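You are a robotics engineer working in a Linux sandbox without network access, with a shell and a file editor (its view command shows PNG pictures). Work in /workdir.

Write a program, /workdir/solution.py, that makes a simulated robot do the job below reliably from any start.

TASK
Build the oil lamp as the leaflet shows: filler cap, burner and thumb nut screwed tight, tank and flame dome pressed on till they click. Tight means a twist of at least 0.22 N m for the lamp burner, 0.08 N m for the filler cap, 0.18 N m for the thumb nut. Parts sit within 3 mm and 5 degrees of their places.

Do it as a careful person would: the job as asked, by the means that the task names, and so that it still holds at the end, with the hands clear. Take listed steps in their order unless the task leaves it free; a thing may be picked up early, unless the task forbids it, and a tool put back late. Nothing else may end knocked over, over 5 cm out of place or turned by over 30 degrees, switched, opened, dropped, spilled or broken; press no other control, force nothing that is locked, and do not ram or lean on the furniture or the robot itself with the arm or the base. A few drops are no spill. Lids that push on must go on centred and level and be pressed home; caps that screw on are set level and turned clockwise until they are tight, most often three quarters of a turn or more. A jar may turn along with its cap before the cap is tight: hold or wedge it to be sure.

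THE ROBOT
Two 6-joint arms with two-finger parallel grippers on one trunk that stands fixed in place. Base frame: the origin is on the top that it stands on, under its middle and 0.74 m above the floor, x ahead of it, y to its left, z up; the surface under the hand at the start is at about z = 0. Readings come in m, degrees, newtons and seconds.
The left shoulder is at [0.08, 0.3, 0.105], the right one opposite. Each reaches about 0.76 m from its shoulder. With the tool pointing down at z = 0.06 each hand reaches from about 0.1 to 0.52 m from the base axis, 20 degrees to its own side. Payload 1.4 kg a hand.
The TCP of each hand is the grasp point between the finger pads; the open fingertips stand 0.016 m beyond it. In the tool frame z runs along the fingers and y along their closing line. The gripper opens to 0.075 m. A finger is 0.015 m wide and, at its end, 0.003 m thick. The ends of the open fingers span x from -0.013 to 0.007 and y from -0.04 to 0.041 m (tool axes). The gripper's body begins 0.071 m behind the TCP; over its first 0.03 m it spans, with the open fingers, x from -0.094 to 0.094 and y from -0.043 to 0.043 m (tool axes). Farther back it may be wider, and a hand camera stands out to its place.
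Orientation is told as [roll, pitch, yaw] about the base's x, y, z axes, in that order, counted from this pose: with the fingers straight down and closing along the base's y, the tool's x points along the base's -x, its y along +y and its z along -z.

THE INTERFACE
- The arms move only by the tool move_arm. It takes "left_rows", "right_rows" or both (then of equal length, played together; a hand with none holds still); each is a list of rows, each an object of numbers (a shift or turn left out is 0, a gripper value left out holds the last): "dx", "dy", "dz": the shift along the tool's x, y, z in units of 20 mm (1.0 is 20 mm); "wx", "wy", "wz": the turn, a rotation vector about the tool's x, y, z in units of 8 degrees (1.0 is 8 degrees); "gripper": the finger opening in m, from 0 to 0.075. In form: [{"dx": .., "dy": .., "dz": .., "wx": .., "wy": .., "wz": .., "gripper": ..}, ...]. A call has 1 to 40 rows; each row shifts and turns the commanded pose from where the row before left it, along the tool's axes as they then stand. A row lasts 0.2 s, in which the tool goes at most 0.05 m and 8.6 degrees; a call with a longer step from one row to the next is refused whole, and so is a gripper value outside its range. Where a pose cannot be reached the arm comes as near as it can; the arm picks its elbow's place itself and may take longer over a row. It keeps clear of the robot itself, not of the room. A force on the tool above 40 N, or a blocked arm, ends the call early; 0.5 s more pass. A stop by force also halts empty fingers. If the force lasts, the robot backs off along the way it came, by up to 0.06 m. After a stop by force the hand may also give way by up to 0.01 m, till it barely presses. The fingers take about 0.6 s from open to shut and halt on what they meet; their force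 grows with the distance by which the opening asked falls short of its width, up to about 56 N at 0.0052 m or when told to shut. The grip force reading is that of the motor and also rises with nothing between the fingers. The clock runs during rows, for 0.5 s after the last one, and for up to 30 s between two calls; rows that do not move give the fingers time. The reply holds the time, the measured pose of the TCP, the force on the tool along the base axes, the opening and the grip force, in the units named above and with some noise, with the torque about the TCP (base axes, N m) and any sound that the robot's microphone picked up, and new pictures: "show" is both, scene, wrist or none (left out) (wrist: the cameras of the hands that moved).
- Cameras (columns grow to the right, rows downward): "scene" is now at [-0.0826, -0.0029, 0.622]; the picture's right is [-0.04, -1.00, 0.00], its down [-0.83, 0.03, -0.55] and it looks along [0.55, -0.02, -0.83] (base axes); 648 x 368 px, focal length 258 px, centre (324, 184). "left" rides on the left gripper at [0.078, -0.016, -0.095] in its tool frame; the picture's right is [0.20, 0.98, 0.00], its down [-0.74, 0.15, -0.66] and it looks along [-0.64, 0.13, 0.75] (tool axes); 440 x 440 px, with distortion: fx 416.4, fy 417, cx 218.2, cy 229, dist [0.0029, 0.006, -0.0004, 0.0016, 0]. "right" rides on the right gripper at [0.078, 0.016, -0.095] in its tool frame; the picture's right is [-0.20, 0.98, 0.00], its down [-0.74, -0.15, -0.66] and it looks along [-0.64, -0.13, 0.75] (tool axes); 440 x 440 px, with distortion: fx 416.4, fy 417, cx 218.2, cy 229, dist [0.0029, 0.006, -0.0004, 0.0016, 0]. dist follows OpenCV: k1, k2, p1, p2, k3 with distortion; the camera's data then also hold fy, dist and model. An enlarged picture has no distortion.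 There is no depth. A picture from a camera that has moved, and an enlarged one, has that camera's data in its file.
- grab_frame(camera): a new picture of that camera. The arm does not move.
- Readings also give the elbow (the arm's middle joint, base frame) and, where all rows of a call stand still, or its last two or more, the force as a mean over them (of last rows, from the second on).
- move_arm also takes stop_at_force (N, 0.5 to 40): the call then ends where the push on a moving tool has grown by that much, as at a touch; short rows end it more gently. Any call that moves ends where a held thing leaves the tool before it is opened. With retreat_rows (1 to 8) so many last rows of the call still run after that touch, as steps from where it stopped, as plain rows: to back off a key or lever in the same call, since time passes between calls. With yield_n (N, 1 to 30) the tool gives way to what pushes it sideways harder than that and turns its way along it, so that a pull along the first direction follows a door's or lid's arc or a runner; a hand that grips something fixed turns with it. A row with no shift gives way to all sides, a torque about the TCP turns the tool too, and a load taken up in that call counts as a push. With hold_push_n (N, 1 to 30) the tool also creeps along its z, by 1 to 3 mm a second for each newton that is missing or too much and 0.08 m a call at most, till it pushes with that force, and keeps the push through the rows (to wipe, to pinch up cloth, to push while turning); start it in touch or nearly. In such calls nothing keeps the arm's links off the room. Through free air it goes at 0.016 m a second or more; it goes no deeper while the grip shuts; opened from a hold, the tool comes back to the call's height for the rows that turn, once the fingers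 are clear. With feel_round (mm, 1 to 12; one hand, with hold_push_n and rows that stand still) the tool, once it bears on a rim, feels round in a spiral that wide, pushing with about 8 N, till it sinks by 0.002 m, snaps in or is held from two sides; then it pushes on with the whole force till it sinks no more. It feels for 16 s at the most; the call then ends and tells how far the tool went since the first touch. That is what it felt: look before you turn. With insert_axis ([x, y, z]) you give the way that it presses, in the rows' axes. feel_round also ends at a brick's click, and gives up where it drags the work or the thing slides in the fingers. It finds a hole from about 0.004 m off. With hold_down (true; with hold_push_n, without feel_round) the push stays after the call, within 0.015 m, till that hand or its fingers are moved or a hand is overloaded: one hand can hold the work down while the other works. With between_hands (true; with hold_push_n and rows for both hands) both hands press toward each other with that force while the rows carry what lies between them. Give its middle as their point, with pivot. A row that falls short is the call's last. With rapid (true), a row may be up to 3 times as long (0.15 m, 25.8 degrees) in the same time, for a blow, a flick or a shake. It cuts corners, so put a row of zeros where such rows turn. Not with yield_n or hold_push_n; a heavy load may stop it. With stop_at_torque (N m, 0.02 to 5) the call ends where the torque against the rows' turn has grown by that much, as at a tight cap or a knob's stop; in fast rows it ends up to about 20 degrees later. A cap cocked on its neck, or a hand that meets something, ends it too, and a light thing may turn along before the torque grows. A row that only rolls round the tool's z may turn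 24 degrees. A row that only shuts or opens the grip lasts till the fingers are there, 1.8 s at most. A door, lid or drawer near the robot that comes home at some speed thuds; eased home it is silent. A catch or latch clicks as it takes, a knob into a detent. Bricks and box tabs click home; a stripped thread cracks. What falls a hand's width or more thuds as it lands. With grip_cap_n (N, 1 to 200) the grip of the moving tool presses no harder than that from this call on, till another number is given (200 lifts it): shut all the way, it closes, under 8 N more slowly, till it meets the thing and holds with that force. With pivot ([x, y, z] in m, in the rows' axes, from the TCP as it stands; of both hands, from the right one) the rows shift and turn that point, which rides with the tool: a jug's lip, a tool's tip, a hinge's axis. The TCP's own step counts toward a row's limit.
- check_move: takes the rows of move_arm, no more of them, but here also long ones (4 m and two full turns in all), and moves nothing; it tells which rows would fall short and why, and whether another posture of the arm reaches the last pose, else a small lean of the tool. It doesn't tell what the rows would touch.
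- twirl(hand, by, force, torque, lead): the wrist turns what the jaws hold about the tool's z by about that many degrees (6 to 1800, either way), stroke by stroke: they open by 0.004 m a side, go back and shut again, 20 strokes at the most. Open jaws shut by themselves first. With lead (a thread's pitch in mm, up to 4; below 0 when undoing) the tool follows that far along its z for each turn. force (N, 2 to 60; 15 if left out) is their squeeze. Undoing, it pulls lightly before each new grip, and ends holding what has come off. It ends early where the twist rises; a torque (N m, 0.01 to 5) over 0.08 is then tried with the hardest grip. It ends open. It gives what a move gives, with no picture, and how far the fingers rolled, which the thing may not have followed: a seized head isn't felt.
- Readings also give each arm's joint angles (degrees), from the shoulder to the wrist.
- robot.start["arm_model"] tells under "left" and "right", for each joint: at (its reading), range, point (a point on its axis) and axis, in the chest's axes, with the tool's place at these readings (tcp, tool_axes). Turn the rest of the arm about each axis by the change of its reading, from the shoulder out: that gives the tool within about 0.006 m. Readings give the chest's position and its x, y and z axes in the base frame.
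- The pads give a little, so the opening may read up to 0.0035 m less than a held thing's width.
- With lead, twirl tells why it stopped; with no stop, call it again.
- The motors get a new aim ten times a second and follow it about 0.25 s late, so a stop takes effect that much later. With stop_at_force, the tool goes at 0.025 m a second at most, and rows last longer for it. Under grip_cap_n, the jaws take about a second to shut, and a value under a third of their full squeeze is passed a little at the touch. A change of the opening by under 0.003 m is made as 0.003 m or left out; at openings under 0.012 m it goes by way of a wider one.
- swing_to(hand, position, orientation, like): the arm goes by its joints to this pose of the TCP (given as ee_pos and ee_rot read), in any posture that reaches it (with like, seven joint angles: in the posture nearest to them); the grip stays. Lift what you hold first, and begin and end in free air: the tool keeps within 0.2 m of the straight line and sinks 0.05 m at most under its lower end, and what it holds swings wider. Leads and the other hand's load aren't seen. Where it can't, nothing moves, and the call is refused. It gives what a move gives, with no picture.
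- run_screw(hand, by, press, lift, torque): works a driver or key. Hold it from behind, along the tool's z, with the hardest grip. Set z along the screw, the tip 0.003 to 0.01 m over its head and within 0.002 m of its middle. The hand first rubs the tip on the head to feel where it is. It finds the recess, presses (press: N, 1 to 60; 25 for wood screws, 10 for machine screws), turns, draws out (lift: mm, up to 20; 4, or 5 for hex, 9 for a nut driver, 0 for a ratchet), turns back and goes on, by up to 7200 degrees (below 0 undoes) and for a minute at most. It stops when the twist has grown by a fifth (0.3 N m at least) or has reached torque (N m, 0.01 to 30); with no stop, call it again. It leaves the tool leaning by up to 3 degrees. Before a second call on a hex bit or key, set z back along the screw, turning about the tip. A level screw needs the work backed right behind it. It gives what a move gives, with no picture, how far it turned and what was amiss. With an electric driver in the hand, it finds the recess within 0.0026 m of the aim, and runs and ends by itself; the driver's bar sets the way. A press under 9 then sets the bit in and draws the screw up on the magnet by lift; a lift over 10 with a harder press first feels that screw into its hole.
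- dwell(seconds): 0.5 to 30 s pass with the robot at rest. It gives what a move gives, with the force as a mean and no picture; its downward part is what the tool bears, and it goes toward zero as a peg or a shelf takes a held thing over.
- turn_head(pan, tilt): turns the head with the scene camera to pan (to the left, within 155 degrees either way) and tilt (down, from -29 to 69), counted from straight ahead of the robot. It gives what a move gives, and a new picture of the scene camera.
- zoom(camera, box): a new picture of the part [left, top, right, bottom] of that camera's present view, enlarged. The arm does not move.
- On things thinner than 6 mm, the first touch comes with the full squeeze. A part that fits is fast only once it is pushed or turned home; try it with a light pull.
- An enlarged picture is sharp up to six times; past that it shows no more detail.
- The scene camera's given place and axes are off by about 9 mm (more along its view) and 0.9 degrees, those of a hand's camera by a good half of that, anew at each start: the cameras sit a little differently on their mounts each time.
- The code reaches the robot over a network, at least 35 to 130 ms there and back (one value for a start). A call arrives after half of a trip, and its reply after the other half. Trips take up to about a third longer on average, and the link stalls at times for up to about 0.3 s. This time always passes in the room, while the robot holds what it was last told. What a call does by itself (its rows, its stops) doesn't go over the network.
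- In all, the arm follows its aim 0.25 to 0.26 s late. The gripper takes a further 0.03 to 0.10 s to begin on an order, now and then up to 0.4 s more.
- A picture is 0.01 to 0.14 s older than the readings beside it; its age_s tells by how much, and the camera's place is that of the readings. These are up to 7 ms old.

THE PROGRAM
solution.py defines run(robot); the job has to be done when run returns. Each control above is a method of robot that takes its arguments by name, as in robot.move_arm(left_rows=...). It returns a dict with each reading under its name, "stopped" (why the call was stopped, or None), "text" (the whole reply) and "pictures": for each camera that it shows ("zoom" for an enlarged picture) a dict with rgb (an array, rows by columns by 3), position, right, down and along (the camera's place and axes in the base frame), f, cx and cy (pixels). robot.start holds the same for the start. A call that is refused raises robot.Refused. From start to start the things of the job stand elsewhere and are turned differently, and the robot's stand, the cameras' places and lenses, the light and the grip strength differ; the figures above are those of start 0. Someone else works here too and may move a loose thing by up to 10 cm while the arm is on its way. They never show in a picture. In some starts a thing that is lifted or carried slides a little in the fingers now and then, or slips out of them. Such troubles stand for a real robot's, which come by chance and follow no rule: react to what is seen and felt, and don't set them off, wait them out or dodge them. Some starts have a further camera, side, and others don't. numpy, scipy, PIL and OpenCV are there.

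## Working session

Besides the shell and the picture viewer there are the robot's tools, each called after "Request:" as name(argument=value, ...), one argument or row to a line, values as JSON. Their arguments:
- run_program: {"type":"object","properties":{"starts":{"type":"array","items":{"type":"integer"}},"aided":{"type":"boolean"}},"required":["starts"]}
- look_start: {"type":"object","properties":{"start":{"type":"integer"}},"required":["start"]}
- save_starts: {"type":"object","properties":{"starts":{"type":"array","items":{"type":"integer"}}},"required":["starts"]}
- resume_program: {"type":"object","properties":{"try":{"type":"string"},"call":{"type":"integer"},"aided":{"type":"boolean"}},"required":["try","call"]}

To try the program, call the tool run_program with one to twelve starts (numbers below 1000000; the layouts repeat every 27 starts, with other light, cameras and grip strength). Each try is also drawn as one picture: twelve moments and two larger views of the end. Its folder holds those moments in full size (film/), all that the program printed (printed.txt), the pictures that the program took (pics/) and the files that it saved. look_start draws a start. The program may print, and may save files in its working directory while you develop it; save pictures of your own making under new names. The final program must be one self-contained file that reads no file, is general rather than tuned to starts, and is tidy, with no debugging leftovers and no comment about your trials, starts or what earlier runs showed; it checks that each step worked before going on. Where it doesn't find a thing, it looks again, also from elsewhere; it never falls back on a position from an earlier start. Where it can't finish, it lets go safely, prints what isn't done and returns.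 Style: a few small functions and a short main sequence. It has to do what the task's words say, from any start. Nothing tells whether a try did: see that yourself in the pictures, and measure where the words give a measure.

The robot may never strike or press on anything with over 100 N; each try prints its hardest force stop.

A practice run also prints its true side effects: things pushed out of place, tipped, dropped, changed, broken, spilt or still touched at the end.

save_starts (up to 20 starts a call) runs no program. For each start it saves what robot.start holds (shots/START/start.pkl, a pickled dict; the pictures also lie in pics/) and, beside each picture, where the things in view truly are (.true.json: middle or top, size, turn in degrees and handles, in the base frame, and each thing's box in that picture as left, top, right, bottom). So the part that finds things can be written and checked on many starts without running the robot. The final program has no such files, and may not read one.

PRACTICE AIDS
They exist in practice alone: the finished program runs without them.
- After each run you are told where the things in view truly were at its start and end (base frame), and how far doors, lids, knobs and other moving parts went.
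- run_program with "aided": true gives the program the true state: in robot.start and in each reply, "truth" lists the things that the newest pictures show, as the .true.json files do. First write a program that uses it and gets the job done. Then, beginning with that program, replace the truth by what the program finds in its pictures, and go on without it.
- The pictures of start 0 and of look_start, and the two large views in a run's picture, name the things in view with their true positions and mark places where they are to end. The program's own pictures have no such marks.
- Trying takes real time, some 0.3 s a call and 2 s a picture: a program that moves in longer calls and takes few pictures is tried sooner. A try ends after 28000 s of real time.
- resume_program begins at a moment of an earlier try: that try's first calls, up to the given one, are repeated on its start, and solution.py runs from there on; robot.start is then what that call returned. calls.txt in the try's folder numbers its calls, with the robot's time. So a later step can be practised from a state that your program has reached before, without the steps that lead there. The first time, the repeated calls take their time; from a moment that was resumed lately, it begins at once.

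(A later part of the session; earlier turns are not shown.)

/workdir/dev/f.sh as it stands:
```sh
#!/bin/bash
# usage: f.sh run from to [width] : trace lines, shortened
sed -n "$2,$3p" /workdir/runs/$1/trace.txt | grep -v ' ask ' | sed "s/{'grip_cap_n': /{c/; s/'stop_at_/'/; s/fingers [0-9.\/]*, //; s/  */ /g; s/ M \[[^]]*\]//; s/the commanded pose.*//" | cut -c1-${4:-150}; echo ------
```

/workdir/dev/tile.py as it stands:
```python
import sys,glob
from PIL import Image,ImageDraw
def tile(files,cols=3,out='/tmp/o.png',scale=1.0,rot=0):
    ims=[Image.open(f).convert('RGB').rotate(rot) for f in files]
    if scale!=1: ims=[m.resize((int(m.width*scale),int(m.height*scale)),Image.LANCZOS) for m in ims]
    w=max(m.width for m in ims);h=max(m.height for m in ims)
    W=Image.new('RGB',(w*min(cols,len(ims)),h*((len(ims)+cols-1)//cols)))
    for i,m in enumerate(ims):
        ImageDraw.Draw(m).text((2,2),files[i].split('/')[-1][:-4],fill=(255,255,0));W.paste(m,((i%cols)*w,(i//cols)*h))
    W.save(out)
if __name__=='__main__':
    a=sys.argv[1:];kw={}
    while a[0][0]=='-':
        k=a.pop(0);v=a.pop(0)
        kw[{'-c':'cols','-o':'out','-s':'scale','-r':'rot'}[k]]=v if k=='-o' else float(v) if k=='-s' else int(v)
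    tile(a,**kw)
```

Request:
run_program(
  starts=[69,70,71,72,73,74,75,76,77],
)

```text
start 69: the program ran to its end; ended at 10440 s after 4944 calls; force stops 0; side effects: none; picture: runs/034_start69/film.png
truly, at the start (base frame, m): lamp stand middle [0.377, -0.019, 0.106], turned -169.0 degrees; cork washer middle [0.405, 0.175, 0.02], turned -90.0 degrees; lamp wick middle [0.405, 0.245, 0.06], turned -90.0 degrees; chimney collar middle [0.328, -0.436, 0.01], turned 144.0 degrees; glass chimney middle [0.203, -0.171, 0.08], turned -10.0 degrees; tin reflector middle [0.416, 0.387, 0.018], turned -90.0 degrees; oil tank middle [0.185, 0.055, 0.033], turned -24.0 degrees; lamp burner middle [0.247, -0.298, 0.022], turned 174.0 degrees; flame dome middle [0.399, -0.265, 0.02], turned 59.0 degrees; filler cap middle [0.233, -0.071, 0.008], turned -165.0 degrees; thumb nut middle [0.371, -0.177, 0.007], turned 98.0 degrees; leaflet middle [0.649, -0.16, 0.133], turned -87.0 degrees
truly, at the end (base frame, m): lamp stand middle [0.253, -0.036, 0.106], turned -128.0 degrees; cork washer middle [0.237, -0.003, 0.062], turned -129.0 degrees; lamp wick middle [0.239, -0.004, 0.066], turned 160.0 degrees; chimney collar middle [0.239, -0.004, 0.092], turned 159.0 degrees; glass chimney middle [0.287, 0.472, 0.08], turned 147.0 degrees; tin reflector middle [0.3, -0.05, 0.147], turned -135.0 degrees; oil tank middle [0.228, -0.017, 0.043], turned -128.0 degrees; flame dome middle [0.238, -0.004, 0.108], turned 85.0 degrees; filler cap middle [0.2, -0.053, 0.068], turned -28.0 degrees; thumb nut middle [0.311, -0.06, 0.207], turned -14.0 degrees

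start 70: the program ran to its end; ended at 1625 s after 1174 calls; force stops 0; side effects: none; picture: runs/034_start70/film.png
truly, at the start (base frame, m): lamp stand middle [0.354, -0.036, 0.106], turned -175.0 degrees; cork washer middle [0.408, 0.236, 0.016], turned -91.0 degrees; lamp wick middle [0.405, 0.295, 0.06], turned -90.0 degrees; chimney collar middle [0.467, -0.431, 0.01], turned -70.0 degrees; glass chimney middle [0.353, -0.22, 0.08], turned 150.0 degrees; tin reflector middle [0.38, 0.432, 0.017], turned -51.0 degrees; oil tank middle [0.277, 0.163, 0.033], turned -104.0 degrees; lamp burner middle [0.166, 0.001, 0.022], turned 149.0 degrees; flame dome middle [0.267, -0.337, 0.02], turned 10.0 degrees; filler cap middle [0.072, -0.158, 0.008], turned 69.0 degrees; thumb nut middle [0.486, 0.019, 0.007], turned 59.0 degrees; leaflet middle [0.646, -0.211, 0.133], turned -88.0 degrees
truly, at the end (base frame, m): lamp stand middle [0.232, -0.023, 0.106], turned -134.0 degrees; cork washer middle [0.221, 0.01, 0.062], turned -94.0 degrees; lamp wick middle [0.306, 0.089, 0.009], turned 131.0 degrees; chimney collar middle [0.467, -0.431, 0.01], turned -70.0 degrees; glass chimney middle [0.353, -0.22, 0.08], turned 150.0 degrees; tin reflector middle [0.38, 0.432, 0.017], turned -51.0 degrees; oil tank middle [0.209, -0.002, 0.043], turned -134.0 degrees; lamp burner middle [0.22, 0.01, 0.086], turned -174.0 degrees; flame dome middle [0.267, -0.337, 0.02], turned 10.0 degrees; filler cap middle [0.177, -0.035, 0.068], turned 81.0 degrees; thumb nut middle [0.486, 0.019, 0.007], turned 59.0 degrees

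start 71: the program ran to its end; ended at 1642 s after 1063 calls; force stops 0; side effects: none; picture: runs/034_start71/film.png
truly, at the start (base frame, m): lamp stand middle [0.301, -0.205, 0.106], turned -24.0 degrees; cork washer middle [0.269, 0.021, 0.02], turned -45.0 degrees; lamp wick middle [0.219, 0.071, 0.06], turned -45.0 degrees; chimney collar middle [0.675, -0.389, 0.01], turned 116.0 degrees; glass chimney middle [0.781, -0.436, 0.08], turned 0.0 degrees; tin reflector middle [0.396, -0.011, 0.016], turned -167.0 degrees; oil tank middle [0.088, -0.096, 0.033], turned -113.0 degrees; lamp burner middle [0.5, -0.224, 0.022], turned 6.0 degrees; flame dome middle [0.239, -0.414, 0.02], turned 0.0 degrees; filler cap middle [0.435, -0.526, 0.008], turned 113.0 degrees; thumb nut middle [0.444, -0.27, 0.007], turned 131.0 degrees; leaflet middle [0.698, -0.044, 0.133], turned -46.0 degrees
truly, at the end (base frame, m): lamp stand middle [0.339, -0.16, 0.106], turned -117.0 degrees; cork washer middle [0.318, -0.133, 0.062], turned -122.0 degrees; lamp wick middle [0.265, -0.057, 0.014], turned -161.0 degrees; chimney collar middle [0.675, -0.389, 0.01], turned 116.0 degrees; glass chimney middle [0.781, -0.436, 0.08], turned 0.0 degrees; tin reflector middle [0.396, -0.011, 0.016], turned -167.0 degrees; oil tank middle [0.311, -0.146, 0.043], turned -117.0 degrees; lamp burner middle [0.318, -0.132, 0.086], turned 116.0 degrees; flame dome middle [0.239, -0.414, 0.02], turned 0.0 degrees; filler cap middle [0.29, -0.187, 0.068], turned -132.0 degrees; thumb nut middle [0.393, -0.397, 0.007], turned -156.0 degrees

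start 72: the program ran to its end; ended at 1473 s after 987 calls; force stops 0; side effects: none; picture: runs/034_start72/film.png
truly, at the start (base frame, m): lamp stand middle [0.354, -0.039, 0.106], turned -65.0 degrees; cork washer middle [0.406, 0.193, 0.01], turned -91.0 degrees; lamp wick middle [0.405, 0.245, 0.06], turned -90.0 degrees; chimney collar middle [0.305, -0.328, 0.01], turned -55.0 degrees; glass chimney middle [0.445, -0.456, 0.08], turned 169.0 degrees; tin reflector middle [0.388, 0.394, 0.018], turned 12.0 degrees; oil tank middle [0.248, 0.319, 0.033], turned -75.0 degrees; flame dome middle [0.489, -0.312, 0.02], turned -29.0 degrees; filler cap middle [0.386, -0.253, 0.008], turned 88.0 degrees; thumb nut middle [0.225, -0.182, 0.007], turned -66.0 degrees; leaflet middle [0.652, -0.268, 0.133], turned -85.0 degrees
truly, at the end (base frame, m): lamp stand middle [0.278, -0.016, 0.106], turned -111.0 degrees; cork washer middle [0.406, 0.193, 0.01], turned -91.0 degrees; lamp wick middle [0.405, 0.245, 0.06], turned -90.0 degrees; chimney collar middle [0.305, -0.328, 0.01], turned -55.0 degrees; glass chimney middle [0.445, -0.456, 0.08], turned 169.0 degrees; tin reflector middle [0.388, 0.394, 0.018], turned 12.0 degrees; oil tank middle [0.254, 0.01, 0.05], turned -109.0 degrees; lamp burner middle [0.261, -0.475, 0.022], turned -24.0 degrees; flame dome middle [0.489, -0.312, 0.02], turned -29.0 degrees; filler cap middle [0.386, -0.253, 0.008], turned 88.0 degrees; thumb nut middle [0.225, -0.182, 0.007], turned -66.0 degrees

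start 73: the program ran to its end; ended at 2272 s after 1421 calls; force stops 0; side effects: none; picture: runs/034_start73/film.png
truly, at the start (base frame, m): lamp stand middle [0.225, -0.005, 0.106], turned 164.0 degrees; cork washer middle [0.404, 0.239, 0.016], turned -93.0 degrees; lamp wick middle [0.405, 0.295, 0.06], turned -90.0 degrees; chimney collar middle [0.247, -0.343, 0.01], turned 66.0 degrees; glass chimney middle [0.428, -0.36, 0.08], turned -93.0 degrees; tin reflector middle [0.38, 0.384, 0.028], turned 176.0 degrees; oil tank middle [0.52, 0.169, 0.033], turned -76.0 degrees; lamp burner middle [0.375, -0.026, 0.022], turned 110.0 degrees; flame dome middle [0.466, -0.026, 0.02], turned 107.0 degrees; filler cap middle [0.152, -0.164, 0.008], turned -130.0 degrees; thumb nut middle [0.452, -0.146, 0.007], turned 134.0 degrees; leaflet middle [0.61, -0.153, 0.133], turned -88.0 degrees
truly, at the end (base frame, m): lamp stand middle [0.228, 0.017, 0.106], turned -127.0 degrees; cork washer middle [0.212, 0.05, 0.062], turned -138.0 degrees; lamp wick middle [0.213, 0.048, 0.066], turned -150.0 degrees; chimney collar middle [0.213, 0.048, 0.092], turned 129.0 degrees; glass chimney middle [0.428, -0.36, 0.08], turned -93.0 degrees; tin reflector middle [0.274, 0.002, 0.147], turned -127.0 degrees; oil tank middle [0.203, 0.036, 0.043], turned -127.0 degrees; flame dome middle [0.213, 0.049, 0.108], turned 96.0 degrees; filler cap middle [0.175, -0.001, 0.068], turned -73.0 degrees; thumb nut middle [0.301, 0.074, 0.011], turned -126.0 degrees

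start 74: the program ran to its end; ended at 10951 s after 5257 calls; force stops 0; side effects: none; picture: runs/034_start74/film.png
truly, at the start (base frame, m): lamp stand middle [0.35, -0.086, 0.106], turned -64.0 degrees; cork washer middle [0.405, 0.175, 0.02], turned -90.0 degrees; lamp wick middle [0.405, 0.245, 0.06], turned -90.0 degrees; chimney collar middle [0.356, -0.257, 0.01], turned 13.0 degrees; glass chimney middle [0.165, -0.223, 0.08], turned 78.0 degrees; tin reflector middle [0.408, 0.347, 0.023], turned 176.0 degrees; oil tank middle [0.247, 0.214, 0.033], turned -172.0 degrees; lamp burner middle [0.521, 0.017, 0.022], turned 137.0 degrees; flame dome middle [0.449, -0.305, 0.02], turned 39.0 degrees; thumb nut middle [0.36, -0.437, 0.007], turned 168.0 degrees; leaflet middle [0.611, -0.265, 0.133], turned -95.0 degrees
truly, at the end (base frame, m): lamp stand middle [0.286, -0.022, 0.106], turned -112.0 degrees; cork washer middle [0.263, 0.004, 0.062], turned -113.0 degrees; lamp wick middle [0.263, 0.003, 0.066], turned -156.0 degrees; chimney collar middle [0.264, 0.004, 0.092], turned 22.0 degrees; glass chimney middle [0.165, -0.223, 0.08], turned 78.0 degrees; tin reflector middle [0.335, -0.023, 0.147], turned -120.0 degrees; oil tank middle [0.257, -0.011, 0.043], turned -112.0 degrees; flame dome middle [0.263, 0.004, 0.108], turned 137.0 degrees; filler cap middle [0.239, -0.053, 0.068], turned 82.0 degrees; thumb nut middle [0.348, -0.031, 0.207], turned -42.0 degrees

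start 75: the program ran to its end; ended at 4358 s after 2061 calls; force stops 0; side effects: none; picture: runs/034_start75/film.png
truly, at the start (base frame, m): lamp stand middle [0.258, 0.085, 0.106], turned -91.0 degrees; cork washer middle [0.405, 0.225, 0.02], turned -90.0 degrees; lamp wick middle [0.405, 0.295, 0.06], turned -90.0 degrees; chimney collar middle [0.222, -0.075, 0.01], turned -89.0 degrees; glass chimney middle [0.357, -0.341, 0.08], turned 173.0 degrees; tin reflector middle [0.414, 0.067, 0.016], turned 124.0 degrees; oil tank middle [0.289, 0.351, 0.033], turned -74.0 degrees; lamp burner middle [0.503, -0.098, 0.022], turned -76.0 degrees; flame dome middle [0.393, -0.053, 0.02], turned -30.0 degrees; filler cap middle [0.142, -0.248, 0.008], turned 144.0 degrees; thumb nut middle [0.508, -0.325, 0.007], turned -13.0 degrees; leaflet middle [0.656, -0.101, 0.133], turned -86.0 degrees
truly, at the end (base frame, m): lamp stand middle [0.249, 0.018, 0.106], turned -115.0 degrees; cork washer middle [0.227, 0.046, 0.062], turned -120.0 degrees; lamp wick middle [0.405, 0.295, 0.06], turned -90.0 degrees; chimney collar middle [0.349, -0.156, 0.01], turned 6.0 degrees; glass chimney middle [0.357, -0.341, 0.08], turned 173.0 degrees; tin reflector middle [0.414, 0.067, 0.016], turned 124.0 degrees; oil tank middle [0.221, 0.031, 0.043], turned -115.0 degrees; lamp burner middle [0.242, 0.061, 0.09], turned -12.0 degrees; flame dome middle [0.393, -0.053, 0.02], turned -30.0 degrees; filler cap middle [0.201, -0.011, 0.068], turned -72.0 degrees; thumb nut middle [0.508, -0.325, 0.007], turned -13.0 degrees

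start 76: the program ran to its end; ended at 1652 s after 1150 calls; force stops 0; side effects: none; picture: runs/034_start76/film.png
truly, at the start (base frame, m): lamp stand middle [0.361, 0.034, 0.106], turned -90.0 degrees; cork washer middle [0.404, 0.247, 0.01], turned -85.0 degrees; lamp wick middle [0.405, 0.295, 0.06], turned -90.0 degrees; chimney collar middle [0.468, -0.241, 0.01], turned -84.0 degrees; glass chimney middle [0.289, -0.201, 0.08], turned 120.0 degrees; tin reflector middle [0.379, 0.444, 0.016], turned 109.0 degrees; oil tank middle [0.165, 0.087, 0.033], turned -174.0 degrees; lamp burner middle [0.385, -0.12, 0.022], turned 63.0 degrees; flame dome middle [0.252, -0.095, 0.02], turned -158.0 degrees; filler cap middle [0.135, -0.273, 0.008], turned 13.0 degrees; thumb nut middle [0.395, -0.411, 0.007], turned 54.0 degrees; leaflet middle [0.654, -0.19, 0.133], turned -86.0 degrees
truly, at the end (base frame, m): lamp stand middle [0.273, 0.035, 0.106], turned -110.0 degrees; cork washer middle [0.249, 0.062, 0.062], turned -119.0 degrees; lamp wick middle [0.308, 0.148, 0.01], turned 146.0 degrees; chimney collar middle [0.468, -0.241, 0.01], turned -84.0 degrees; glass chimney middle [0.289, -0.201, 0.08], turned 120.0 degrees; tin reflector middle [0.379, 0.444, 0.016], turned 109.0 degrees; oil tank middle [0.244, 0.046, 0.043], turned -109.0 degrees; lamp burner middle [0.25, 0.061, 0.086], turned 119.0 degrees; flame dome middle [0.252, -0.095, 0.02], turned -158.0 degrees; filler cap middle [0.23, 0.002, 0.068], turned -146.0 degrees; thumb nut middle [0.395, -0.411, 0.007], turned 54.0 degrees

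start 77: the program ran to its end; ended at 335 s after 335 calls; force stops 0; side effects: none; picture: runs/034_start77/film.png
truly, at the start (base frame, m): lamp stand middle [0.38, -0.175, 0.106], turned 151.0 degrees; cork washer middle [0.405, 0.025, 0.02], turned -90.0 degrees; lamp wick middle [0.405, 0.095, 0.06], turned -90.0 degrees; chimney collar middle [0.144, -0.202, 0.01], turned -141.0 degrees; glass chimney middle [0.412, -0.424, 0.08], turned 18.0 degrees; tin reflector middle [0.4, 0.304, 0.016], turned -15.0 degrees; oil tank middle [0.127, 0.065, 0.033], turned 18.0 degrees; lamp burner middle [0.323, -0.366, 0.022], turned -68.0 degrees; flame dome middle [0.415, -0.341, 0.02], turned -78.0 degrees; filler cap middle [0.164, -0.346, 0.008], turned 6.0 degrees; thumb nut middle [0.45, -0.575, 0.007], turned -77.0 degrees
truly, at the end (base frame, m): lamp stand middle [0.38, -0.175, 0.106], turned 151.0 degrees; cork washer middle [0.405, 0.025, 0.02], turned -90.0 degrees; lamp wick middle [0.405, 0.095, 0.06], turned -90.0 degrees; chimney collar middle [0.144, -0.202, 0.01], turned -141.0 degrees; glass chimney middle [0.412, -0.424, 0.08], turned 18.0 degrees; tin reflector middle [0.4, 0.304, 0.016], turned -15.0 degrees; oil tank middle [0.127, 0.065, 0.033], turned 18.0 degrees; lamp burner middle [0.323, -0.366, 0.022], turned -68.0 degrees; flame dome middle [0.415, -0.341, 0.02], turned -78.0 degrees; filler cap middle [0.164, -0.346, 0.008], turned 6.0 degrees; thumb nut middle [0.45, -0.575, 0.007], turned -77.0 degrees
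```

```bash
cd /workdir; for d in runs/034_start*; do echo "--- ${d##*/}: $(grep '^== drops' $d/trace.txt) $(grep '^== built' $d/trace.txt | awk '{printf "%s%s %s ", $3, ($4=="True"?"":"(NO)"), $5}')"; grep '^!!' $d/trace.txt | grep -v ': dropped$' | uniq -c | cut -c5-130 | head -16; done
```

```text
--- 034_start69: == drops ['cap', 'dome', 'nut', 'reflector', 'tank'] tank t464 cap t638 washer t709 burner t953 wick t1047 collar t1136 dome t1268 reflector t1588 nut(NO) t10426 
  1 !! injected at [309.4  97.8  54.2] lean 10
  1 !! injected at [ 411.1 -369.8   53.1] lean 3
  1 !! injected at [ 410.8 -151.7  145.2] lean 18
  1 !! injected at [470.6 408.1  62.7] lean 44
  1 !! injected at [328.2 -75.5 244.2] lean 3
 11 !! nut: the nut does not get tight
  2 !! nut: the nut is not where it was
  6 !! nut: the nut does not get tight
  1 !! nut: not done: nut, chimney
--- 034_start70: == drops ['dome', 'nut', 'wick'] tank t282 cap t755 washer t820 burner t1044 wick(NO) t1614 
  5 !! cap: the right arm was stopped: out of reach
  1 !! injected at [271.3  46.  127.8] lean 2
  1 !! wick: the wick is not where it was
 18 !! wick: no way to move the wick
  1 !! wick: not done: wick, collar, dome, reflector, nut, chimney
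--- 034_start71: == drops ['burner', 'tank', 'wick'] tank t414 cap t577 washer t635 burner t928 wick(NO) t1627 
  1 !! injected at [ 76.5 -98.1  23.8] lean 6
  1 !! tank: the tank has shifted in the grip
  1 !! injected at [ 483.4 -214.    57.9] lean 5
  1 !! injected at [ 283.9 -128.4  125.2] lean 9
  6 !! wick: no way to move the wick
  1 !! wick: the right hand has no proper grip
  1 !! wick: the wick is not where it was
  1 !! wick: no way to move the wick
  1 !! wick: the right hand has no proper grip
  9 !! wick: no way to move the wick
  1 !! wick: not done: wick, collar, dome, reflector, nut, chimney
--- 034_start72: == drops ['burner', 'cap', 'chimney', 'tank', 'washer'] tank(NO) t1454 
  1 !! injected at [256.1  25.5  60.4] lean 2
 18 !! tank: the tank is not where it was
  1 !! tank: not done: tank, cap, washer, burner, wick, collar, dome, reflector, nut, chimney
--- 034_start73: == drops ['collar', 'nut'] tank t239 cap t540 washer t603 burner t831 wick t903 collar t1054 dome t1186 reflector t1356 nut(NO) t2260 
  1 !! cap: the cap does not show in its place
  1 !! injected at [217.7  68.1 202.9] lean 13
  1 !! injected at [288.5   2.7 236.5] lean 0
  2 !! nut: the nut is not where it was
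  1 !! nut: no way to move the nut
  6 !! nut: the nut is not where it was
  3 !! nut: no way to move the nut
  1 !! nut: the nut is not where it was
  6 !! nut: no way to move the nut
  1 !! nut: not done: nut, chimney
--- 034_start74: == drops ['chimney', 'collar', 'nut', 'washer'] tank t286 cap t452 washer t661 burner t868 wick t932 collar t1140 dome t1214 reflector t1309 nut(NO) t10938 
  1 !! injected at [252.    9.5 101.9] lean 1
  1 !! washer: the left arm was stopped: stopped in row 4 (left hand): the force on the tool changed by as much as was asked; 
  1 !! injected at [256.1 -56.9 264.4] lean 21
  1 !! injected at [ 410.9 -355.4   60. ] lean 5
 19 !! nut: the nut does not get tight
  1 !! nut: not done: nut, chimney
--- 034_start75: == drops ['burner', 'cap', 'chimney', 'collar', 'nut', 'tank', 'wick'] tank t361 cap t639 washer t714 burner(NO) t4346 
  1 !! injected at [ 347.3 -166.8   40. ] lean 5
  1 !! injected at [311.7 309.5  31.2] lean 1
  1 !! injected at [ 161.4 -234.3   34.7] lean 3
  1 !! injected at [238.8  44.9 102.1] lean 1
  1 !! burner: the burner is not to be seen
  7 !! burner: the burner is not where it was
  1 !! burner: the burner is not to be seen
  2 !! burner: the burner is not where it was
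  3 !! burner: no way to move the burner
  2 !! burner: the burner is not where it was
  3 !! burner: no way to move the burner
  1 !! burner: not done: burner, wick, collar, dome, reflector, nut, chimney
--- 034_start76: == drops ['nut', 'washer', 'wick'] tank t295 cap t562 washer t686 burner t946 wick(NO) t1638 
  1 !! cap: the right arm was stopped: out of reach
  1 !! cap: a pose is out of reach
  1 !! injected at [423.9 198.1 100.1] lean 13
  1 !! burner: the burner is not where it was
  1 !! injected at [288.5  83.7 123.6] lean 1
 19 !! wick: no way to move the wick
  1 !! wick: not done: wick, collar, dome, reflector, nut, chimney
--- 034_start77: == drops ['burner', 'dome', 'nut'] tank(NO) t326 
  1 !!  index -1 is out of bounds for axis 0 with size 0
  1 !! Error
  1 !! tank: 'Thing' object has no attribute 'edges'
  1 !! Error
  1 !! tank: index -1 is out of bounds for axis 0 with size 0
  1 !! Error
  1 !! tank: index -1 is out of bounds for axis 0 with size 0
  1 !! Error
  1 !! tank: index -1 is out of bounds for axis 0 with size 0
  1 !! Error
  1 !! tank: index -1 is out of bounds for axis 0 with size 0
  1 !! Error
  1 !! tank: index -1 is out of bounds for axis 0 with size 0
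  1 !! Error
  1 !! tank: index -1 is out of bounds for axis 0 with size 0
  1 !! Error
```

```bash
cd /workdir && awk '/> mount nut/{c++} c>=1' runs/034_start74/trace.txt | grep -v ' ask ' | grep '<\|^>\|!!\|heard' | cut -c1-130 | head -75 | awk 'NR<8 || NR>14'; grep -h 'heard' runs/034_start74/trace.txt runs/034_start69/trace.txt | sed 's/.*heard/heard/' | sort | uniq -c
```

```text
> mount nut (real 1682s)
> take nut right w26 f18 t35 a0 (real 1683s)
!! injected at [ 410.9 -355.4   60. ] lean 5
!! nut: dropped
> recover (real 1702s)
> mount nut (real 1739s)
> take nut right w26 f21 t35 a0 (real 1742s)
  < stroke (4.0, 0.29) (False, 52) level -0.22 off 0.2 -0.4 0.2 
  < regrip () None level 0.00 off 0.6 -2.3 0.5 
  < stroke (4.0, 0.29) (False, 108) level -0.45 off 0.6 -2.3 0.5 
  < regrip () None level 0.00 off 0.5 -2.4 1.0 
  < stroke (4.0, 0.29) (False, 108) level -0.45 off 0.5 -2.4 1.0 
  < regrip () None level 0.00 off 0.2 -2.3 0.8 
  < stroke (4.0, 0.29) (False, 112) level -0.47 off 0.2 -2.3 0.8 
  < regrip () None level 0.00 off 0.5 -3.0 1.6 
  < stroke (4.0, 0.29) (False, 108) level -0.45 off 0.5 -3.0 1.6 
  < regrip () None level 0.00 off 0.4 -2.9 1.3 
  < stroke (4.0, 0.29) (False, 104) level -0.43 off 0.4 -2.9 1.3 
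  < regrip () None level 0.00 off 0.2 -2.8 0.4 
  < stroke (4.0, 0.29) (False, 104) level -0.43 off 0.2 -2.8 0.4 
  < regrip () None level 0.00 off 0.5 -3.1 1.9 
  < stroke (4.0, 0.29) (False, 104) level -0.43 off 0.5 -3.1 1.9 
  < regrip () None level 0.00 off 0.4 -2.9 1.6 
  < stroke (4.0, 0.29) (False, 104) level -0.43 off 0.4 -2.9 1.6 
  < regrip () None level 0.00 off 0.4 -2.8 0.7 
  < stroke (4.0, 0.29) (False, 104) level -0.43 off 0.4 -2.8 0.7 
  < regrip () None level 0.00 off 0.5 -3.0 1.7 
  < stroke (4.0, 0.29) (False, 108) level -0.45 off 0.5 -3.0 1.7 
  < regrip () None level 0.00 off 0.4 -2.7 1.5 
  < stroke (4.0, 0.29) (False, 107) level -0.45 off 0.4 -2.7 1.5 
  < regrip () None level 0.00 off 0.4 -2.9 1.4 
  < stroke (4.0, 0.29) (False, 108) level -0.45 off 0.4 -2.9 1.4 
  < regrip () None level 0.00 off 0.5 -2.9 1.6 
  < stroke (4.0, 0.29) (False, 108) level -0.45 off 0.5 -2.9 1.6 
  < regrip () None level 0.00 off 0.5 -2.8 1.4 
  < stroke (4.0, 0.29) (False, 108) level -0.45 off 0.5 -2.8 1.4 
  < regrip () None level 0.00 off 0.4 -2.8 0.8 
  < stroke (4.0, 0.29) (False, 107) level -0.45 off 0.4 -2.8 0.8 
  < regrip () None level 0.00 off 0.4 -2.9 1.5 
  < stroke (4.0, 0.29) (False, 107) level -0.45 off 0.4 -2.9 1.5 
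  < regrip () None level 0.00 off 0.4 -2.8 1.6 
  < stroke (4.0, 0.29) (False, 107) level -0.45 off 0.4 -2.8 1.6 
  < regrip () None level 0.00 off 0.2 -2.9 0.8 
  < stroke (4.0, 0.29) (False, 108) level -0.45 off 0.2 -2.9 0.8 
  < regrip () None level 0.00 off 0.4 -2.7 1.4 
  < stroke (4.0, 0.29) (False, 108) level -0.45 off 0.4 -2.7 1.4 
  < regrip () None level 0.00 off 0.3 -2.8 0.7 
  < stroke (4.0, 0.29) (False, 107) level -0.45 off 0.3 -2.8 0.7 
  < regrip () None level 0.00 off 0.4 -2.6 1.6 
  < stroke (4.0, 0.29) (False, 107) level -0.45 off 0.4 -2.6 1.6 
  < regrip () None level 0.00 off 0.4 -2.6 1.4 
  < stroke (4.0, 0.29) (False, 108) level -0.45 off 0.4 -2.6 1.4 
  < regrip () None level 0.00 off 0.4 -2.7 1.5 
  < stroke (4.0, 0.29) (False, 104) level -0.43 off 0.4 -2.7 1.5 
  < regrip () None level 0.00 off 0.1 -2.8 0.7 
  < stroke (4.0, 0.29) (False, 107) level -0.45 off 0.1 -2.8 0.7 
  < regrip () None level 0.00 off 0.4 -2.7 1.5 
  < stroke (4.0, 0.29) (False, 107) level -0.45 off 0.4 -2.7 1.5 
  < regrip () None level 0.00 off 0.3 -2.7 0.9 
  < stroke (4.0, 0.29) (False, 108) level -0.45 off 0.3 -2.7 0.9 
  < regrip () None level 0.00 off 0.4 -2.8 1.6 
  < stroke (4.0, 0.29) (False, 103) level -0.43 off 0.4 -2.8 1.6 
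  < regrip () None level 0.00 off 0.5 -2.6 1.6 
  < stroke (4.0, 0.29) (False, 107) level -0.45 off 0.5 -2.6 1.6 
  < regrip () None level 0.00 off 0.4 -2.8 1.7 
  < stroke (4.0, 0.29) (False, 103) level -0.43 off 0.4 -2.8 1.7 
  < regrip () None level 0.00 off 0.4 -2.8 1.5 
  < stroke (4.0, 0.29) (False, 108) level -0.45 off 0.4 -2.8 1.5 
      4 heard: snap
      2 heard: thud
```

```bash
cd /workdir && head -48 runs/034_start77/trace.txt | tail -34 | cut -c1-250; python3 dev/tile.py -c 1 -s 0.6 -o /tmp/w/a.png runs/034_start77/v024_survey.jpg
```

```text
#16 t20 turn_head R n0 {'pan': 0, 'tilt': 55} p [ 338.9 -301.9  519.8] F [-0.4  0.3  1.6] M [-0.03, 0.05, 0.01] g75.2/0 
  #25 bearings scene False 
  find stand False 3.2s
  find tank True 2.0s
  find rack True 3.8s
  find leaflet True 6.6s
  find cap True 0.7s
  find washer True 1.4s
  find burner True 1.3s
  find wick True 6.8s
  find collar True 2.4s
  find dome True 1.7s
  find nut True 2.5s
  find chimney True 3.2s
  find reflector True 14.7s
  survey stand ?; tank [132,60,33]; rack [408,96,49]; leaflet [609,-315,131]; cap [172,-353,7]; washer [417,22,10]; burner [331,-372,22]; wick [458,101,4] L89; collar [150,-208,10]; dome [423,-346,20]; nut [460,-582,7]; chimney [423,-430,80]; reflect
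!!  index -1 is out of bounds for axis 0 with size 0
!! Error
uantile_ureduce_func,
    ...<5 lines>...
                    overwrite_input=overwrite_input,
                    method=method)
    r = func(a, **kwargs)
    result = _quantile(arr,
                       quantiles=q,
    ...<2 lines>...
                       out=out,
                       weights=wgt)
    slices_having_nans = np.isnan(arr[-1, ...])
IndexError: index -1 is out of bounds for axis 0 with size 0
Traceback (most recent call last):
  File "/workdir/dev/tile.py", line 16, in <module>
    tile(a,**kw)
    ~~~~^^^^^^^^
  File "/workdir/dev/tile.py", line 4, in tile
    ims=[Image.open(f).convert('RGB').rotate(rot) for f in files]
         ~~~~~~~~~~^^^
FileNotFoundError: [Errno 2] No such file or directory: 'runs/034_start77/v024_survey.jpg'
```

View /tmp/w/a.png

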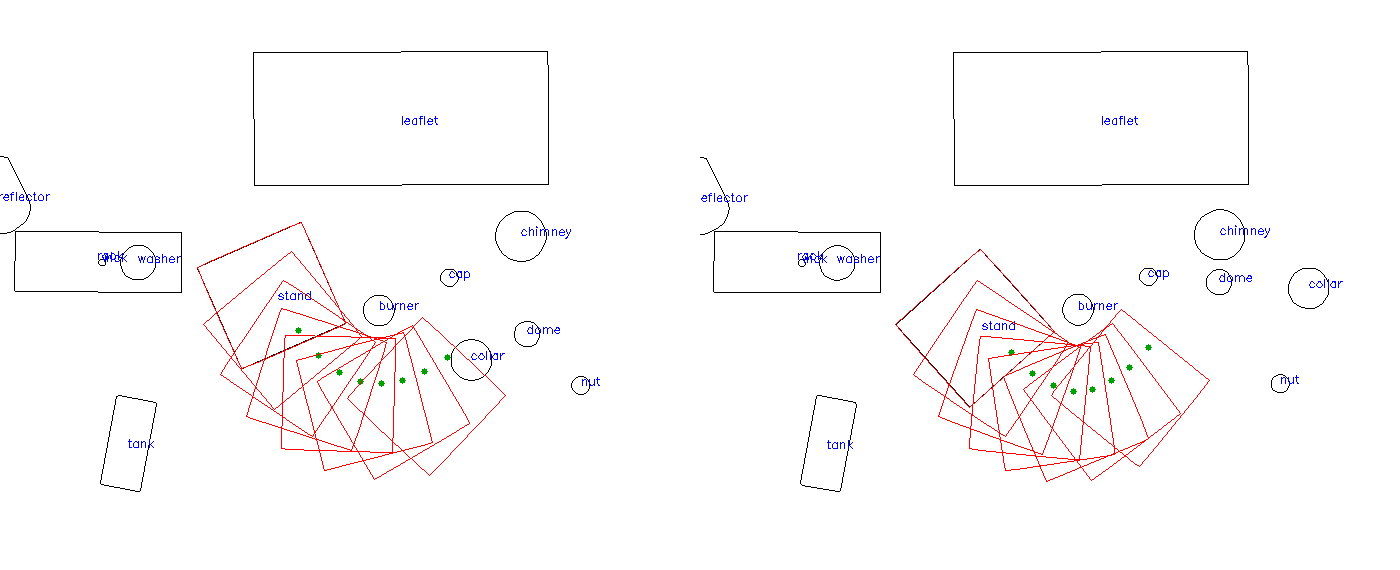

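```bash
cd /workdir && L=$(grep -n '> take nut' runs/034_start74/trace.txt | sed -n 2p | cut -d: -f1); bash dev/f.sh 034_start74 $((L+18)) $((L+75)) 150 | grep -v "'force': 20\|n1 {c" ; awk '/> mount nut/{c++} c>=1' runs/034_start69/trace.txt | grep '<\|^>\|!!' | cut -c1-110 | head -48 | awk 'NR>2'
```

```text
 < measure rel [-1.8 1.9 31.3] lean 4.2 yaw -160 
#826 t1407 R n4 {'force': 12} p [333.9 -36.4 249. ] F [1.4 1.3 1. ] g24.8/42 
 #827 look R: reflector 0.51/0.9, stand 0.46/0.0, nut 0.48/1.5, rack 0.52/0.6 MISS tank
 #828 look L: reflector 0.61/0.1, stand 0.49/0.1, nut 0.60/0.5 MISS tank
 < measure rel [ 1. 0.5 26.2] lean 0.3 yaw -162 
 #829 look R: reflector 0.51/0.3, stand 0.46/0.0, nut 0.52/0.1, rack 0.49/0.2 MISS tank
 #830 look L: reflector 0.61/0.1, stand 0.47/0.1, nut 0.59/0.2 MISS tank
 < measure rel [ 0.9 0.5 26.3] lean 0.4 yaw -162 
#831 t1410 R n4 {'force': 12} p [333.7 -34.3 238.7] F [1.3 1.5 1.4] g24.8/42 
 #832 look R: reflector 0.47/0.8, stand 0.48/0.0, nut 0.49/0.1, rack 0.52/0.4 MISS tank
 #833 look L: reflector 0.61/0.1, stand 0.55/0.1, nut 0.52/0.2 MISS tank
 < measure rel [-0.7 -0.1 15.6] lean 0.1 yaw -162 
 #835 look R: reflector 0.49/0.3, stand 0.38/0.1, nut 0.49/0.2, rack 0.54/0.4 MISS tank
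 #836 look L: reflector 0.61/0.3, stand 0.51/0.0, nut 0.53/0.2 MISS tank
 < measure rel [-0.1 -0.6 15.3] lean 0.4 yaw -162 
#837 t1415 R n7 {'force': 8} p [333.7 -35.8 222.1] F [1.6 1.6 1.1] g24.8/42 
#838 t1416 R n1 p [334.5 -36.3 222.3] F [ 0.7 0.6 -0.2] g24.8/42 
 < push 17.3 8 rel [ 0.5 1. -0.4] lean 0.5 yaw -162 
 #839 look R: reflector 0.49/1.6, nut 0.53/0.2, rack 0.58/1.8 MISS tank stand
 #840 look L: reflector 0.57/0.6, nut 0.57/0.7 MISS tank stand
 < measure rel [-0.2 -0.2 -0.4] lean 0.2 yaw -162 
#842 t1422 L n23 p [340.5 296. 526.3] F [-0.1 -0.3 -1.2] g75.1/0 
#843 t1426 R n15 {'torque': 0.29} p [334. -26.2 223.4] F [-1.3 -2.2 -2.1] g24.8/43 
#844 t1427 R n1 p [334.3 -26.6 223.3] F [-1.6 -0.9 -0.3] g24.8/42 
 < stroke (4.0, 0.29) (False, 52) level -0.22 off 0.2 -0.4 0.2 
#846 t1432 R n19 p [343.1 -37.9 217.6] F [-2.3 -0.6 -1.7] g37.7/0 
 #847 look R: reflector 0.60/1.4, nut 0.49/2.2, rack 0.47/1.5, dome 0.72/1.6 MISS tank stand
 < regrip () None level 0.00 off 0.6 -2.3 0.5 
#851 t1443 R n29 {'torque': 0.29} p [338. -26.9 220.1] F [-1.4 -2. -0.6] g24.1/43 
#852 t1444 R n1 p [338. -27.4 220.3] F [0.9 2. 3. ] g24.1/43 
 < stroke (4.0, 0.29) (False, 108) level -0.45 off 0.6 -2.3 0.5 
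#854 t1449 R n19 p [343.2 -39.1 218.1] F [-1.7 0. -0.8] g37.4/0 
 #855 look R: reflector 0.59/0.7, nut 0.52/1.9, rack 0.46/0.8, dome 0.74/0.6 MISS tank stand
 < regrip () None level 0.00 off 0.5 -2.4 1.0 
#859 t1460 R n29 {'torque': 0.29} p [338.1 -26.9 220.7] F [-1.4 -1.5 0.8] g24.4/45 
#860 t1461 R n1 p [337.7 -26.4 220.8] F [-1.3 -3.3 -1.1] g24.4/45 
 < stroke (4.0, 0.29) (False, 108) level -0.45 off 0.5 -2.4 1.0 
#862 t1466 R n19 p [341.1 -38.5 216. ] F [-1.1 -0.4 -0.8] g37.4/0 
 #863 look R: reflector 0.57/0.5, nut 0.47/2.0, rack 0.42/0.5, dome 0.78/0.8 MISS tank stand
 < regrip () None level 0.00 off 0.2 -2.3 0.8 
#866 t1476 R n30 {'torque': 0.29} p [338.4 -27. 221.4] F [-1.4 -1.2 0.5] g24.4/42 
#867 t1477 R n1 p [338. -27.2 221.8] F [-1.7 -3.2 -2.3] g24.4/42 
 < stroke (4.0, 0.29) (False, 112) level -0.47 off 0.2 -2.3 0.8 
#869 t1482 R n19 p [340.8 -37.7 217.3] F [-2.2 -0.8 -1.7] g37.4/0 
 #870 look R: reflector 0.55/0.7, nut 0.57/2.4, rack 0.45/0.8, dome 0.71/3.0 MISS tank stand
------
!! injected at [328.2 -75.5 244.2] lean 3
!! nut: dropped
> recover (real 1893s)
> mount nut (real 1924s)
> take nut right w26 f2 t35 a0 (real 1926s)
  < measure rel [-1.9  1.6 35.7] lean 5.2 yaw 135 
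  < measure rel [ 1.  -0.9 24.4] lean 1.8 yaw 134 
  < measure rel [ 0.9 -0.7 24.3] lean 1.5 yaw 134 
  < measure rel [-0.1 -0.9 15.6] lean 0.8 yaw 135 
  < measure rel [-0.3  0.1 14.5] lean 1.0 yaw 134 
  < push 16.5 8 rel [-1.3 -0.8 -1.6] lean 1.1 yaw 134 
  < measure rel [-0.4  0.  -0.9] lean 4.1 yaw 135 
  < stroke (4.0, 0.29) (False, 52) level -0.22 off 1.3 -0.9 4.1 
  < regrip () None level 0.00 off 0.6 -1.8 1.7 
  < stroke (4.0, 0.29) (False, 112) level -0.46 off 0.6 -1.8 1.7 
  < regrip () None level 0.00 off 0.2 -1.4 0.9 
  < stroke (4.0, 0.29) (False, 120) level -0.50 off 0.2 -1.4 0.9 
  < regrip () None level 0.00 off 0.5 -1.6 1.5 
  < stroke (4.0, 0.29) (False, 120) level -0.50 off 0.5 -1.6 1.5 
  < regrip () None level 0.00 off 0.2 -1.8 0.6 
  < stroke (4.0, 0.29) (False, 120) level -0.50 off 0.2 -1.8 0.6 
  < regrip () None level 0.00 off 0.5 -2.3 1.2 
  < stroke (4.0, 0.29) (False, 111) level -0.46 off 0.5 -2.3 1.2 
  < regrip () None level 0.00 off 0.5 -1.7 1.7 
  < stroke (4.0, 0.29) (False, 120) level -0.50 off 0.5 -1.7 1.7 
  < regrip () None level 0.00 off 0.3 -1.7 1.1 
  < stroke (4.0, 0.29) (False, 119) level -0.50 off 0.3 -1.7 1.1 
  < regrip () None level 0.00 off 0.4 -1.8 1.1 
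  < stroke (4.0, 0.29) (False, 120) level -0.50 off 0.4 -1.8 1.1 
  < regrip () None level 0.00 off 0.4 -2.2 1.0 
  < stroke (4.0, 0.29) (False, 120) level -0.50 off 0.4 -2.2 1.0 
  < regrip () None level 0.00 off 0.3 -1.7 0.9 
  < stroke (4.0, 0.29) (False, 120) level -0.50 off 0.3 -1.7 0.9 
  < regrip () None level 0.00 off 0.2 -1.8 1.0 
  < stroke (4.0, 0.29) (False, 120) level -0.50 off 0.2 -1.8 1.0 
  < regrip () None level 0.00 off 0.4 -1.7 1.1 
  < stroke (4.0, 0.29) (False, 120) level -0.50 off 0.4 -1.7 1.1 
  < regrip () None level 0.00 off 0.3 -2.3 1.1 
  < stroke (4.0, 0.29) (False, 120) level -0.50 off 0.3 -2.3 1.1 
  < regrip () None level 0.00 off 0.3 -1.7 0.9 
  < stroke (4.0, 0.29) (False, 120) level -0.50 off 0.3 -1.7 0.9 
  < regrip () None level 0.00 off 0.3 -1.6 1.0 
  < stroke (4.0, 0.29) (False, 120) level -0.50 off 0.3 -1.6 1.0 
  < regrip () None level 0.00 off 0.3 -1.7 1.1 
  < stroke (4.0, 0.29) (False, 120) level -0.50 off 0.3 -1.7 1.1 
  < regrip () None level 0.00 off 0.3 -2.2 1.0 
```

```bash
cd /workdir && python3 dev/tile.py -c 1 -s 0.6 -o /tmp/w/b.png runs/034_start77/v025_survey.jpg; sed -n '/^class Picture/,/^class World/p' src/c_vision.py
```

```text
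class Picture:
    """A picture without distortion from the camera that the Thing `camera` stands for."""

    def __init__(self, camera, data):
        self.camera, self.f, self.centre = camera, float(data["f"]), np.array([data["cx"], data["cy"]], float)
        self.rgb = cv2.GaussianBlur(np.asarray(data["rgb"], np.float32), (0, 0), 0.8)
        self.size = np.array(self.rgb.shape[1::-1])
        grey = self.rgb.mean(2, keepdims=True)
        vivid = 2 * self.rgb - 1.3 * grey
        scale = 0.5 / (cv2.GaussianBlur(grey, (0, 0), 2.5)[..., None] + 40)
        self.slopes = [cv2.Sobel(vivid, -1, *way, ksize=1) * scale for way in ((1, 0), (0, 1))]
        self.faint = 0.012 + 2 * np.median(np.hypot(*map(length, self.slopes)))
        self.maps = {}

    def pixels(self, points):
        return points[..., :2] / np.maximum(points[..., 2:], 1e-3) * self.f + self.centre

    def holds(self, uv, border=2):
        return np.all((uv >= border) & (uv < self.size - border), axis=-1)

    def read(self, image, uv):
        """The image's values at an array of pixel places."""
        flat = uv.reshape(-1, 2).astype(np.float32)
        rows = np.resize(flat, (len(flat) // 1024 + 1, 1024, 2))
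        values = cv2.remap(image, rows, None, cv2.INTER_LINEAR).reshape(-1, *image.shape[2:])
        return values[:len(flat)].reshape(uv.shape[:-1] + image.shape[2:])

    def steps(self, uv, normals, reach):
        """Edges met within reach along each normal: their offsets and strengths (0 to 1)."""
        offsets = np.arange(-reach, reach + 1.0)
        along = normals[:, ::-1] * (1, -1)
        lines = uv[:, None] + offsets[:, None] * normals[:, None]
        gx, gy = (sum(self.read(g, lines + k * along[:, None]) for k in (-2, 0, 2)) / 3 for g in self.slopes)
        nx, ny = normals.T[..., None, None]
        size, askew = length(gx * nx + gy * ny), length(gx * ny - gy * nx)
        before, here, after = size[:, :-2], size[:, 1:-1], size[:, 2:]
        strength = np.maximum(here - 1.5 * askew[:, 1:-1], 0) * ((here > before) & (here >= after))
        fraction = 0.5 * (after - before) / np.maximum(2 * here - before - after, 1e-9)
        return offsets[1:-1] + np.clip(fraction, -0.5, 0.5), strength ** 2 / (strength ** 2 + self.faint ** 2)

    def grain(self, blur):
        """The direction of the edges near each pixel, as cosine and sine of its double."""
        if blur not in self.maps:
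            gx, gy = self.slopes
            xx, yy, xy = (np.sum(a * b, axis=2) for a, b in ((gx, gx), (gy, gy), (gx, gy)))
            pair = np.dstack([xx - yy, 2 * xy]) / (xx + yy + self.faint ** 2)[..., None]
            self.maps[blur] = cv2.GaussianBlur(pair, (0, 0), blur) * np.hypot(1, 0.7 * blur)
        return self.maps[blur]

    def erase(self, uv):
        """Wipes out the edges at these pixels, so that no other thing is matched to them."""
        keep = np.ones(self.rgb.shape[:2], np.float32)
        keep[uv[:, 1].astype(int), uv[:, 0].astype(int)] = 0
        keep = cv2.erode(keep, np.ones((5, 5), np.uint8))[..., None]
        self.slopes, self.maps = [slopes * keep for slopes in self.slopes], {"tints": self.tints()}

    def unprinted(self):
        """A copy without thin dark lines, in which a printed sheet shows little but its outline."""
        rgb = cv2.morphologyEx(self.rgb, cv2.MORPH_CLOSE, np.ones((int(self.f / 60),) * 2, np.uint8))
        return Picture(self.camera, {"rgb": rgb, "f": self.f, "cx": self.centre[0], "cy": self.centre[1]})

    def tints(self):
        """Red against green, green against blue and brightness, all relative to the table's."""
        if "tints" not in self.maps:
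            r, g, b = np.log(self.rgb + 8).transpose(2, 0, 1)
            tints = np.dstack([r - g, g - b, (r + g + b) / 3])
            table = (tints[..., 0] > 0) & (tints[..., 1] < -0.06) & (self.rgb.mean(2) > 60)
            if table.mean() > 0.1 or self.camera.table is None:
                self.camera.table = np.median(tints[table], axis=0) if table.any() else TABLE_TINT
            self.maps["tints"] = tints - self.camera.table.astype(np.float32)
        return self.maps["tints"]

    def likeness(self, colour):
        """How well each pixel suits a colour (0 to 1); a mirror may show any."""
        if colour == "mirror":
            return 1 - 0.4 * self.likeness("table")
        if colour not in self.maps:
            low, high = np.array(COLOURS[colour], np.float32).T
            beyond = np.maximum(np.maximum(low - self.tints(), self.tints() - high), 0) / np.float32([0.04, 0.04, 0.15])
            self.maps[colour] = np.exp(-0.5 * np.sum(beyond ** 2, axis=2))
        return self.maps[colour]


# ---------------------------------------------------------------- what is known

JOINT_OFFSETS = np.radians([1.2, 0.7, 0.7, 2.2, 1.0, 2.5])
JOINT_GIVE = np.radians([0, 0.035, 0.05, 0.55, 0.7, 0])
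JOINT_SLACK = np.radians([0.06, 0.06, 0.06, 0.1, 0.1, 0.1])
EDGE_BIAS = 0.15 * MM  # a thing may look this much stouter or slimmer, which makes its size a poor gauge of depth


def doubt(tilt=0.0, yaw=0.0, across=0.0, up=0.0):
    """Standard deviations of a pose, from degrees and mm."""
    return np.r_[np.radians([tilt, tilt, yaw]), np.array([across, across, up]) * MM]


def skew(v):
    return np.array([[0, -v[2], v[1]], [v[2], 0, -v[0]], [-v[1], v[0], 0]])


class World:
```

View /tmp/w/b.png

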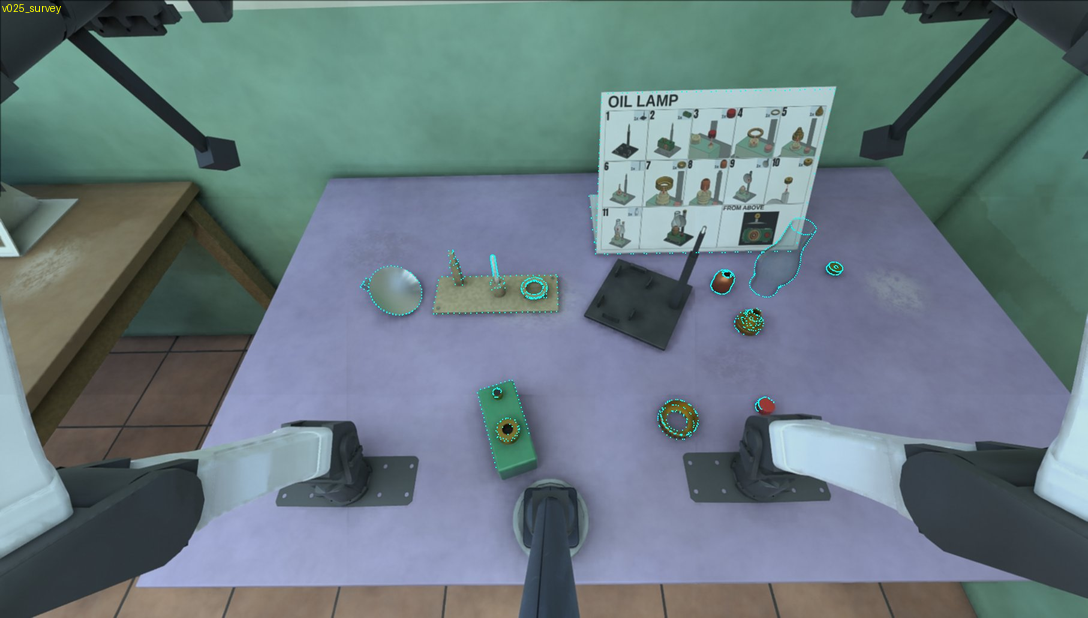

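```bash
cd /workdir && L=$(grep -n '> take nut' runs/034_start74/trace.txt | sed -n 2p | cut -d: -f1); sed -n "$((L-8)),$((L+16))p" runs/034_start74/trace.txt | grep 'look\|find\|survey\|review\|bear' | cut -c1-200;  L=$(grep -n '> take nut' runs/034_start69/trace.txt | sed -n 2p | cut -d: -f1); sed -n "$((L-8)),$((L+44))p" runs/034_start69/trace.txt | grep 'look\|find\|survey\|review\|bear' | cut -c1-200
```

```text
  #802 bearings scene True stand 0.68/0.2, tank 0.71/0.1, rack 0.68/0.1, cap 0.71/0.1, washer 0.60/0.1, wick 0.71/0.0, collar 0.57/0.1, dome 0.67/0.0, chimney 0.58/0.2, reflector 0.73/0.1
  find nut True 1.7s
  survey stand [274,-18,105]; rack [397,257,49]; leaflet [617,-273,131]; nut [397,-315,7]; chimney [164,-222,81]
  #805 bearings right camera False nut 0.57/2.8
  find nut True 10.6s
  #805 review gone [] nut [400,-314,6]
  #809 look R: fingers 0.77/0.0, nut 0.56/0.5 
  #811 look R: fingers 0.78/0.0, nut 0.49/1.1 
  #816 look R: fingers 0.77/0.0, nut 0.46/1.1 
  #820 look R: fingers 0.84/0.0, nut 0.53/0.1, stand 0.53/2.1, reflector 0.64/1.1 
  #824 look R: fingers 0.82/0.0, reflector 0.55/0.1, stand 0.50/0.1, nut 0.53/0.1, rack 0.73/1.7 MISS tank
  #925 bearings scene True stand 0.59/0.2, tank 0.75/0.1, rack 0.71/0.1, cap 0.74/0.1, washer 0.59/0.1, wick 0.63/0.1, collar 0.54/0.0, dome 0.61/0.1, chimney 0.67/0.1, reflector 0.72/0.0
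  find nut True 0.7s
  survey stand [247,-40,106]; rack [416,244,49]; leaflet [657,-154,131]; nut [421,-136,7]; chimney [301,469,80]
  #928 bearings right camera False nut 0.53/2.4
  find nut True 6.9s
  #928 review gone [] nut [421,-137,6]
  #932 look R: fingers 0.84/0.0, nut 0.51/1.5 
  #934 look R: fingers 0.86/0.0, nut 0.46/0.8 
  #942 look R: fingers 0.81/0.0, nut 0.56/1.2 
  #946 look R: fingers 0.84/0.0, nut 0.55/0.1, stand 0.48/2.3, rack 0.96/0.5, reflector 0.44/0.4 
  #950 look R: fingers 0.82/0.0, reflector 0.51/0.1, stand 0.47/0.2, nut 0.55/0.0, rack 0.53/0.5 MISS tank
  #951 look L: stand 0.48/7.0, nut 0.55/3.5 MISS tank reflector
  #953 look R: fingers 0.83/0.0, reflector 0.48/1.0, stand 0.43/0.2, nut 0.54/2.3, rack 0.51/0.5 MISS tank
  #954 look L: reflector 0.51/0.4, stand 0.44/0.1, nut 0.44/3.0 MISS tank
  #955 look R: fingers 0.83/0.0, reflector 0.48/0.2, stand 0.49/0.1, nut 0.48/0.3, rack 0.50/0.8 MISS tank
  #956 look L: reflector 0.55/0.1, stand 0.49/0.1, nut 0.48/0.4 MISS tank
  #958 look R: fingers 0.82/0.0, reflector 0.50/0.3, stand 0.42/0.3, nut 0.47/0.3, rack 0.47/1.1 MISS tank
  #959 look L: reflector 0.52/0.1, stand 0.53/0.1, nut 0.39/0.5 MISS tank
  #964 look R: fingers 0.79/0.0, reflector 0.48/0.4, stand 0.42/0.0, nut 0.50/0.1, rack 0.49/0.3 MISS tank
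  #965 look L: reflector 0.52/0.1, stand 0.53/0.0, nut 0.42/0.3 MISS tank
  #968 look R: fingers 0.80/0.0, reflector 0.50/1.2, nut 0.53/0.2, rack 0.48/1.5 MISS tank stand
  #969 look L: reflector 0.54/0.7, nut 0.53/1.1 MISS tank stand
```

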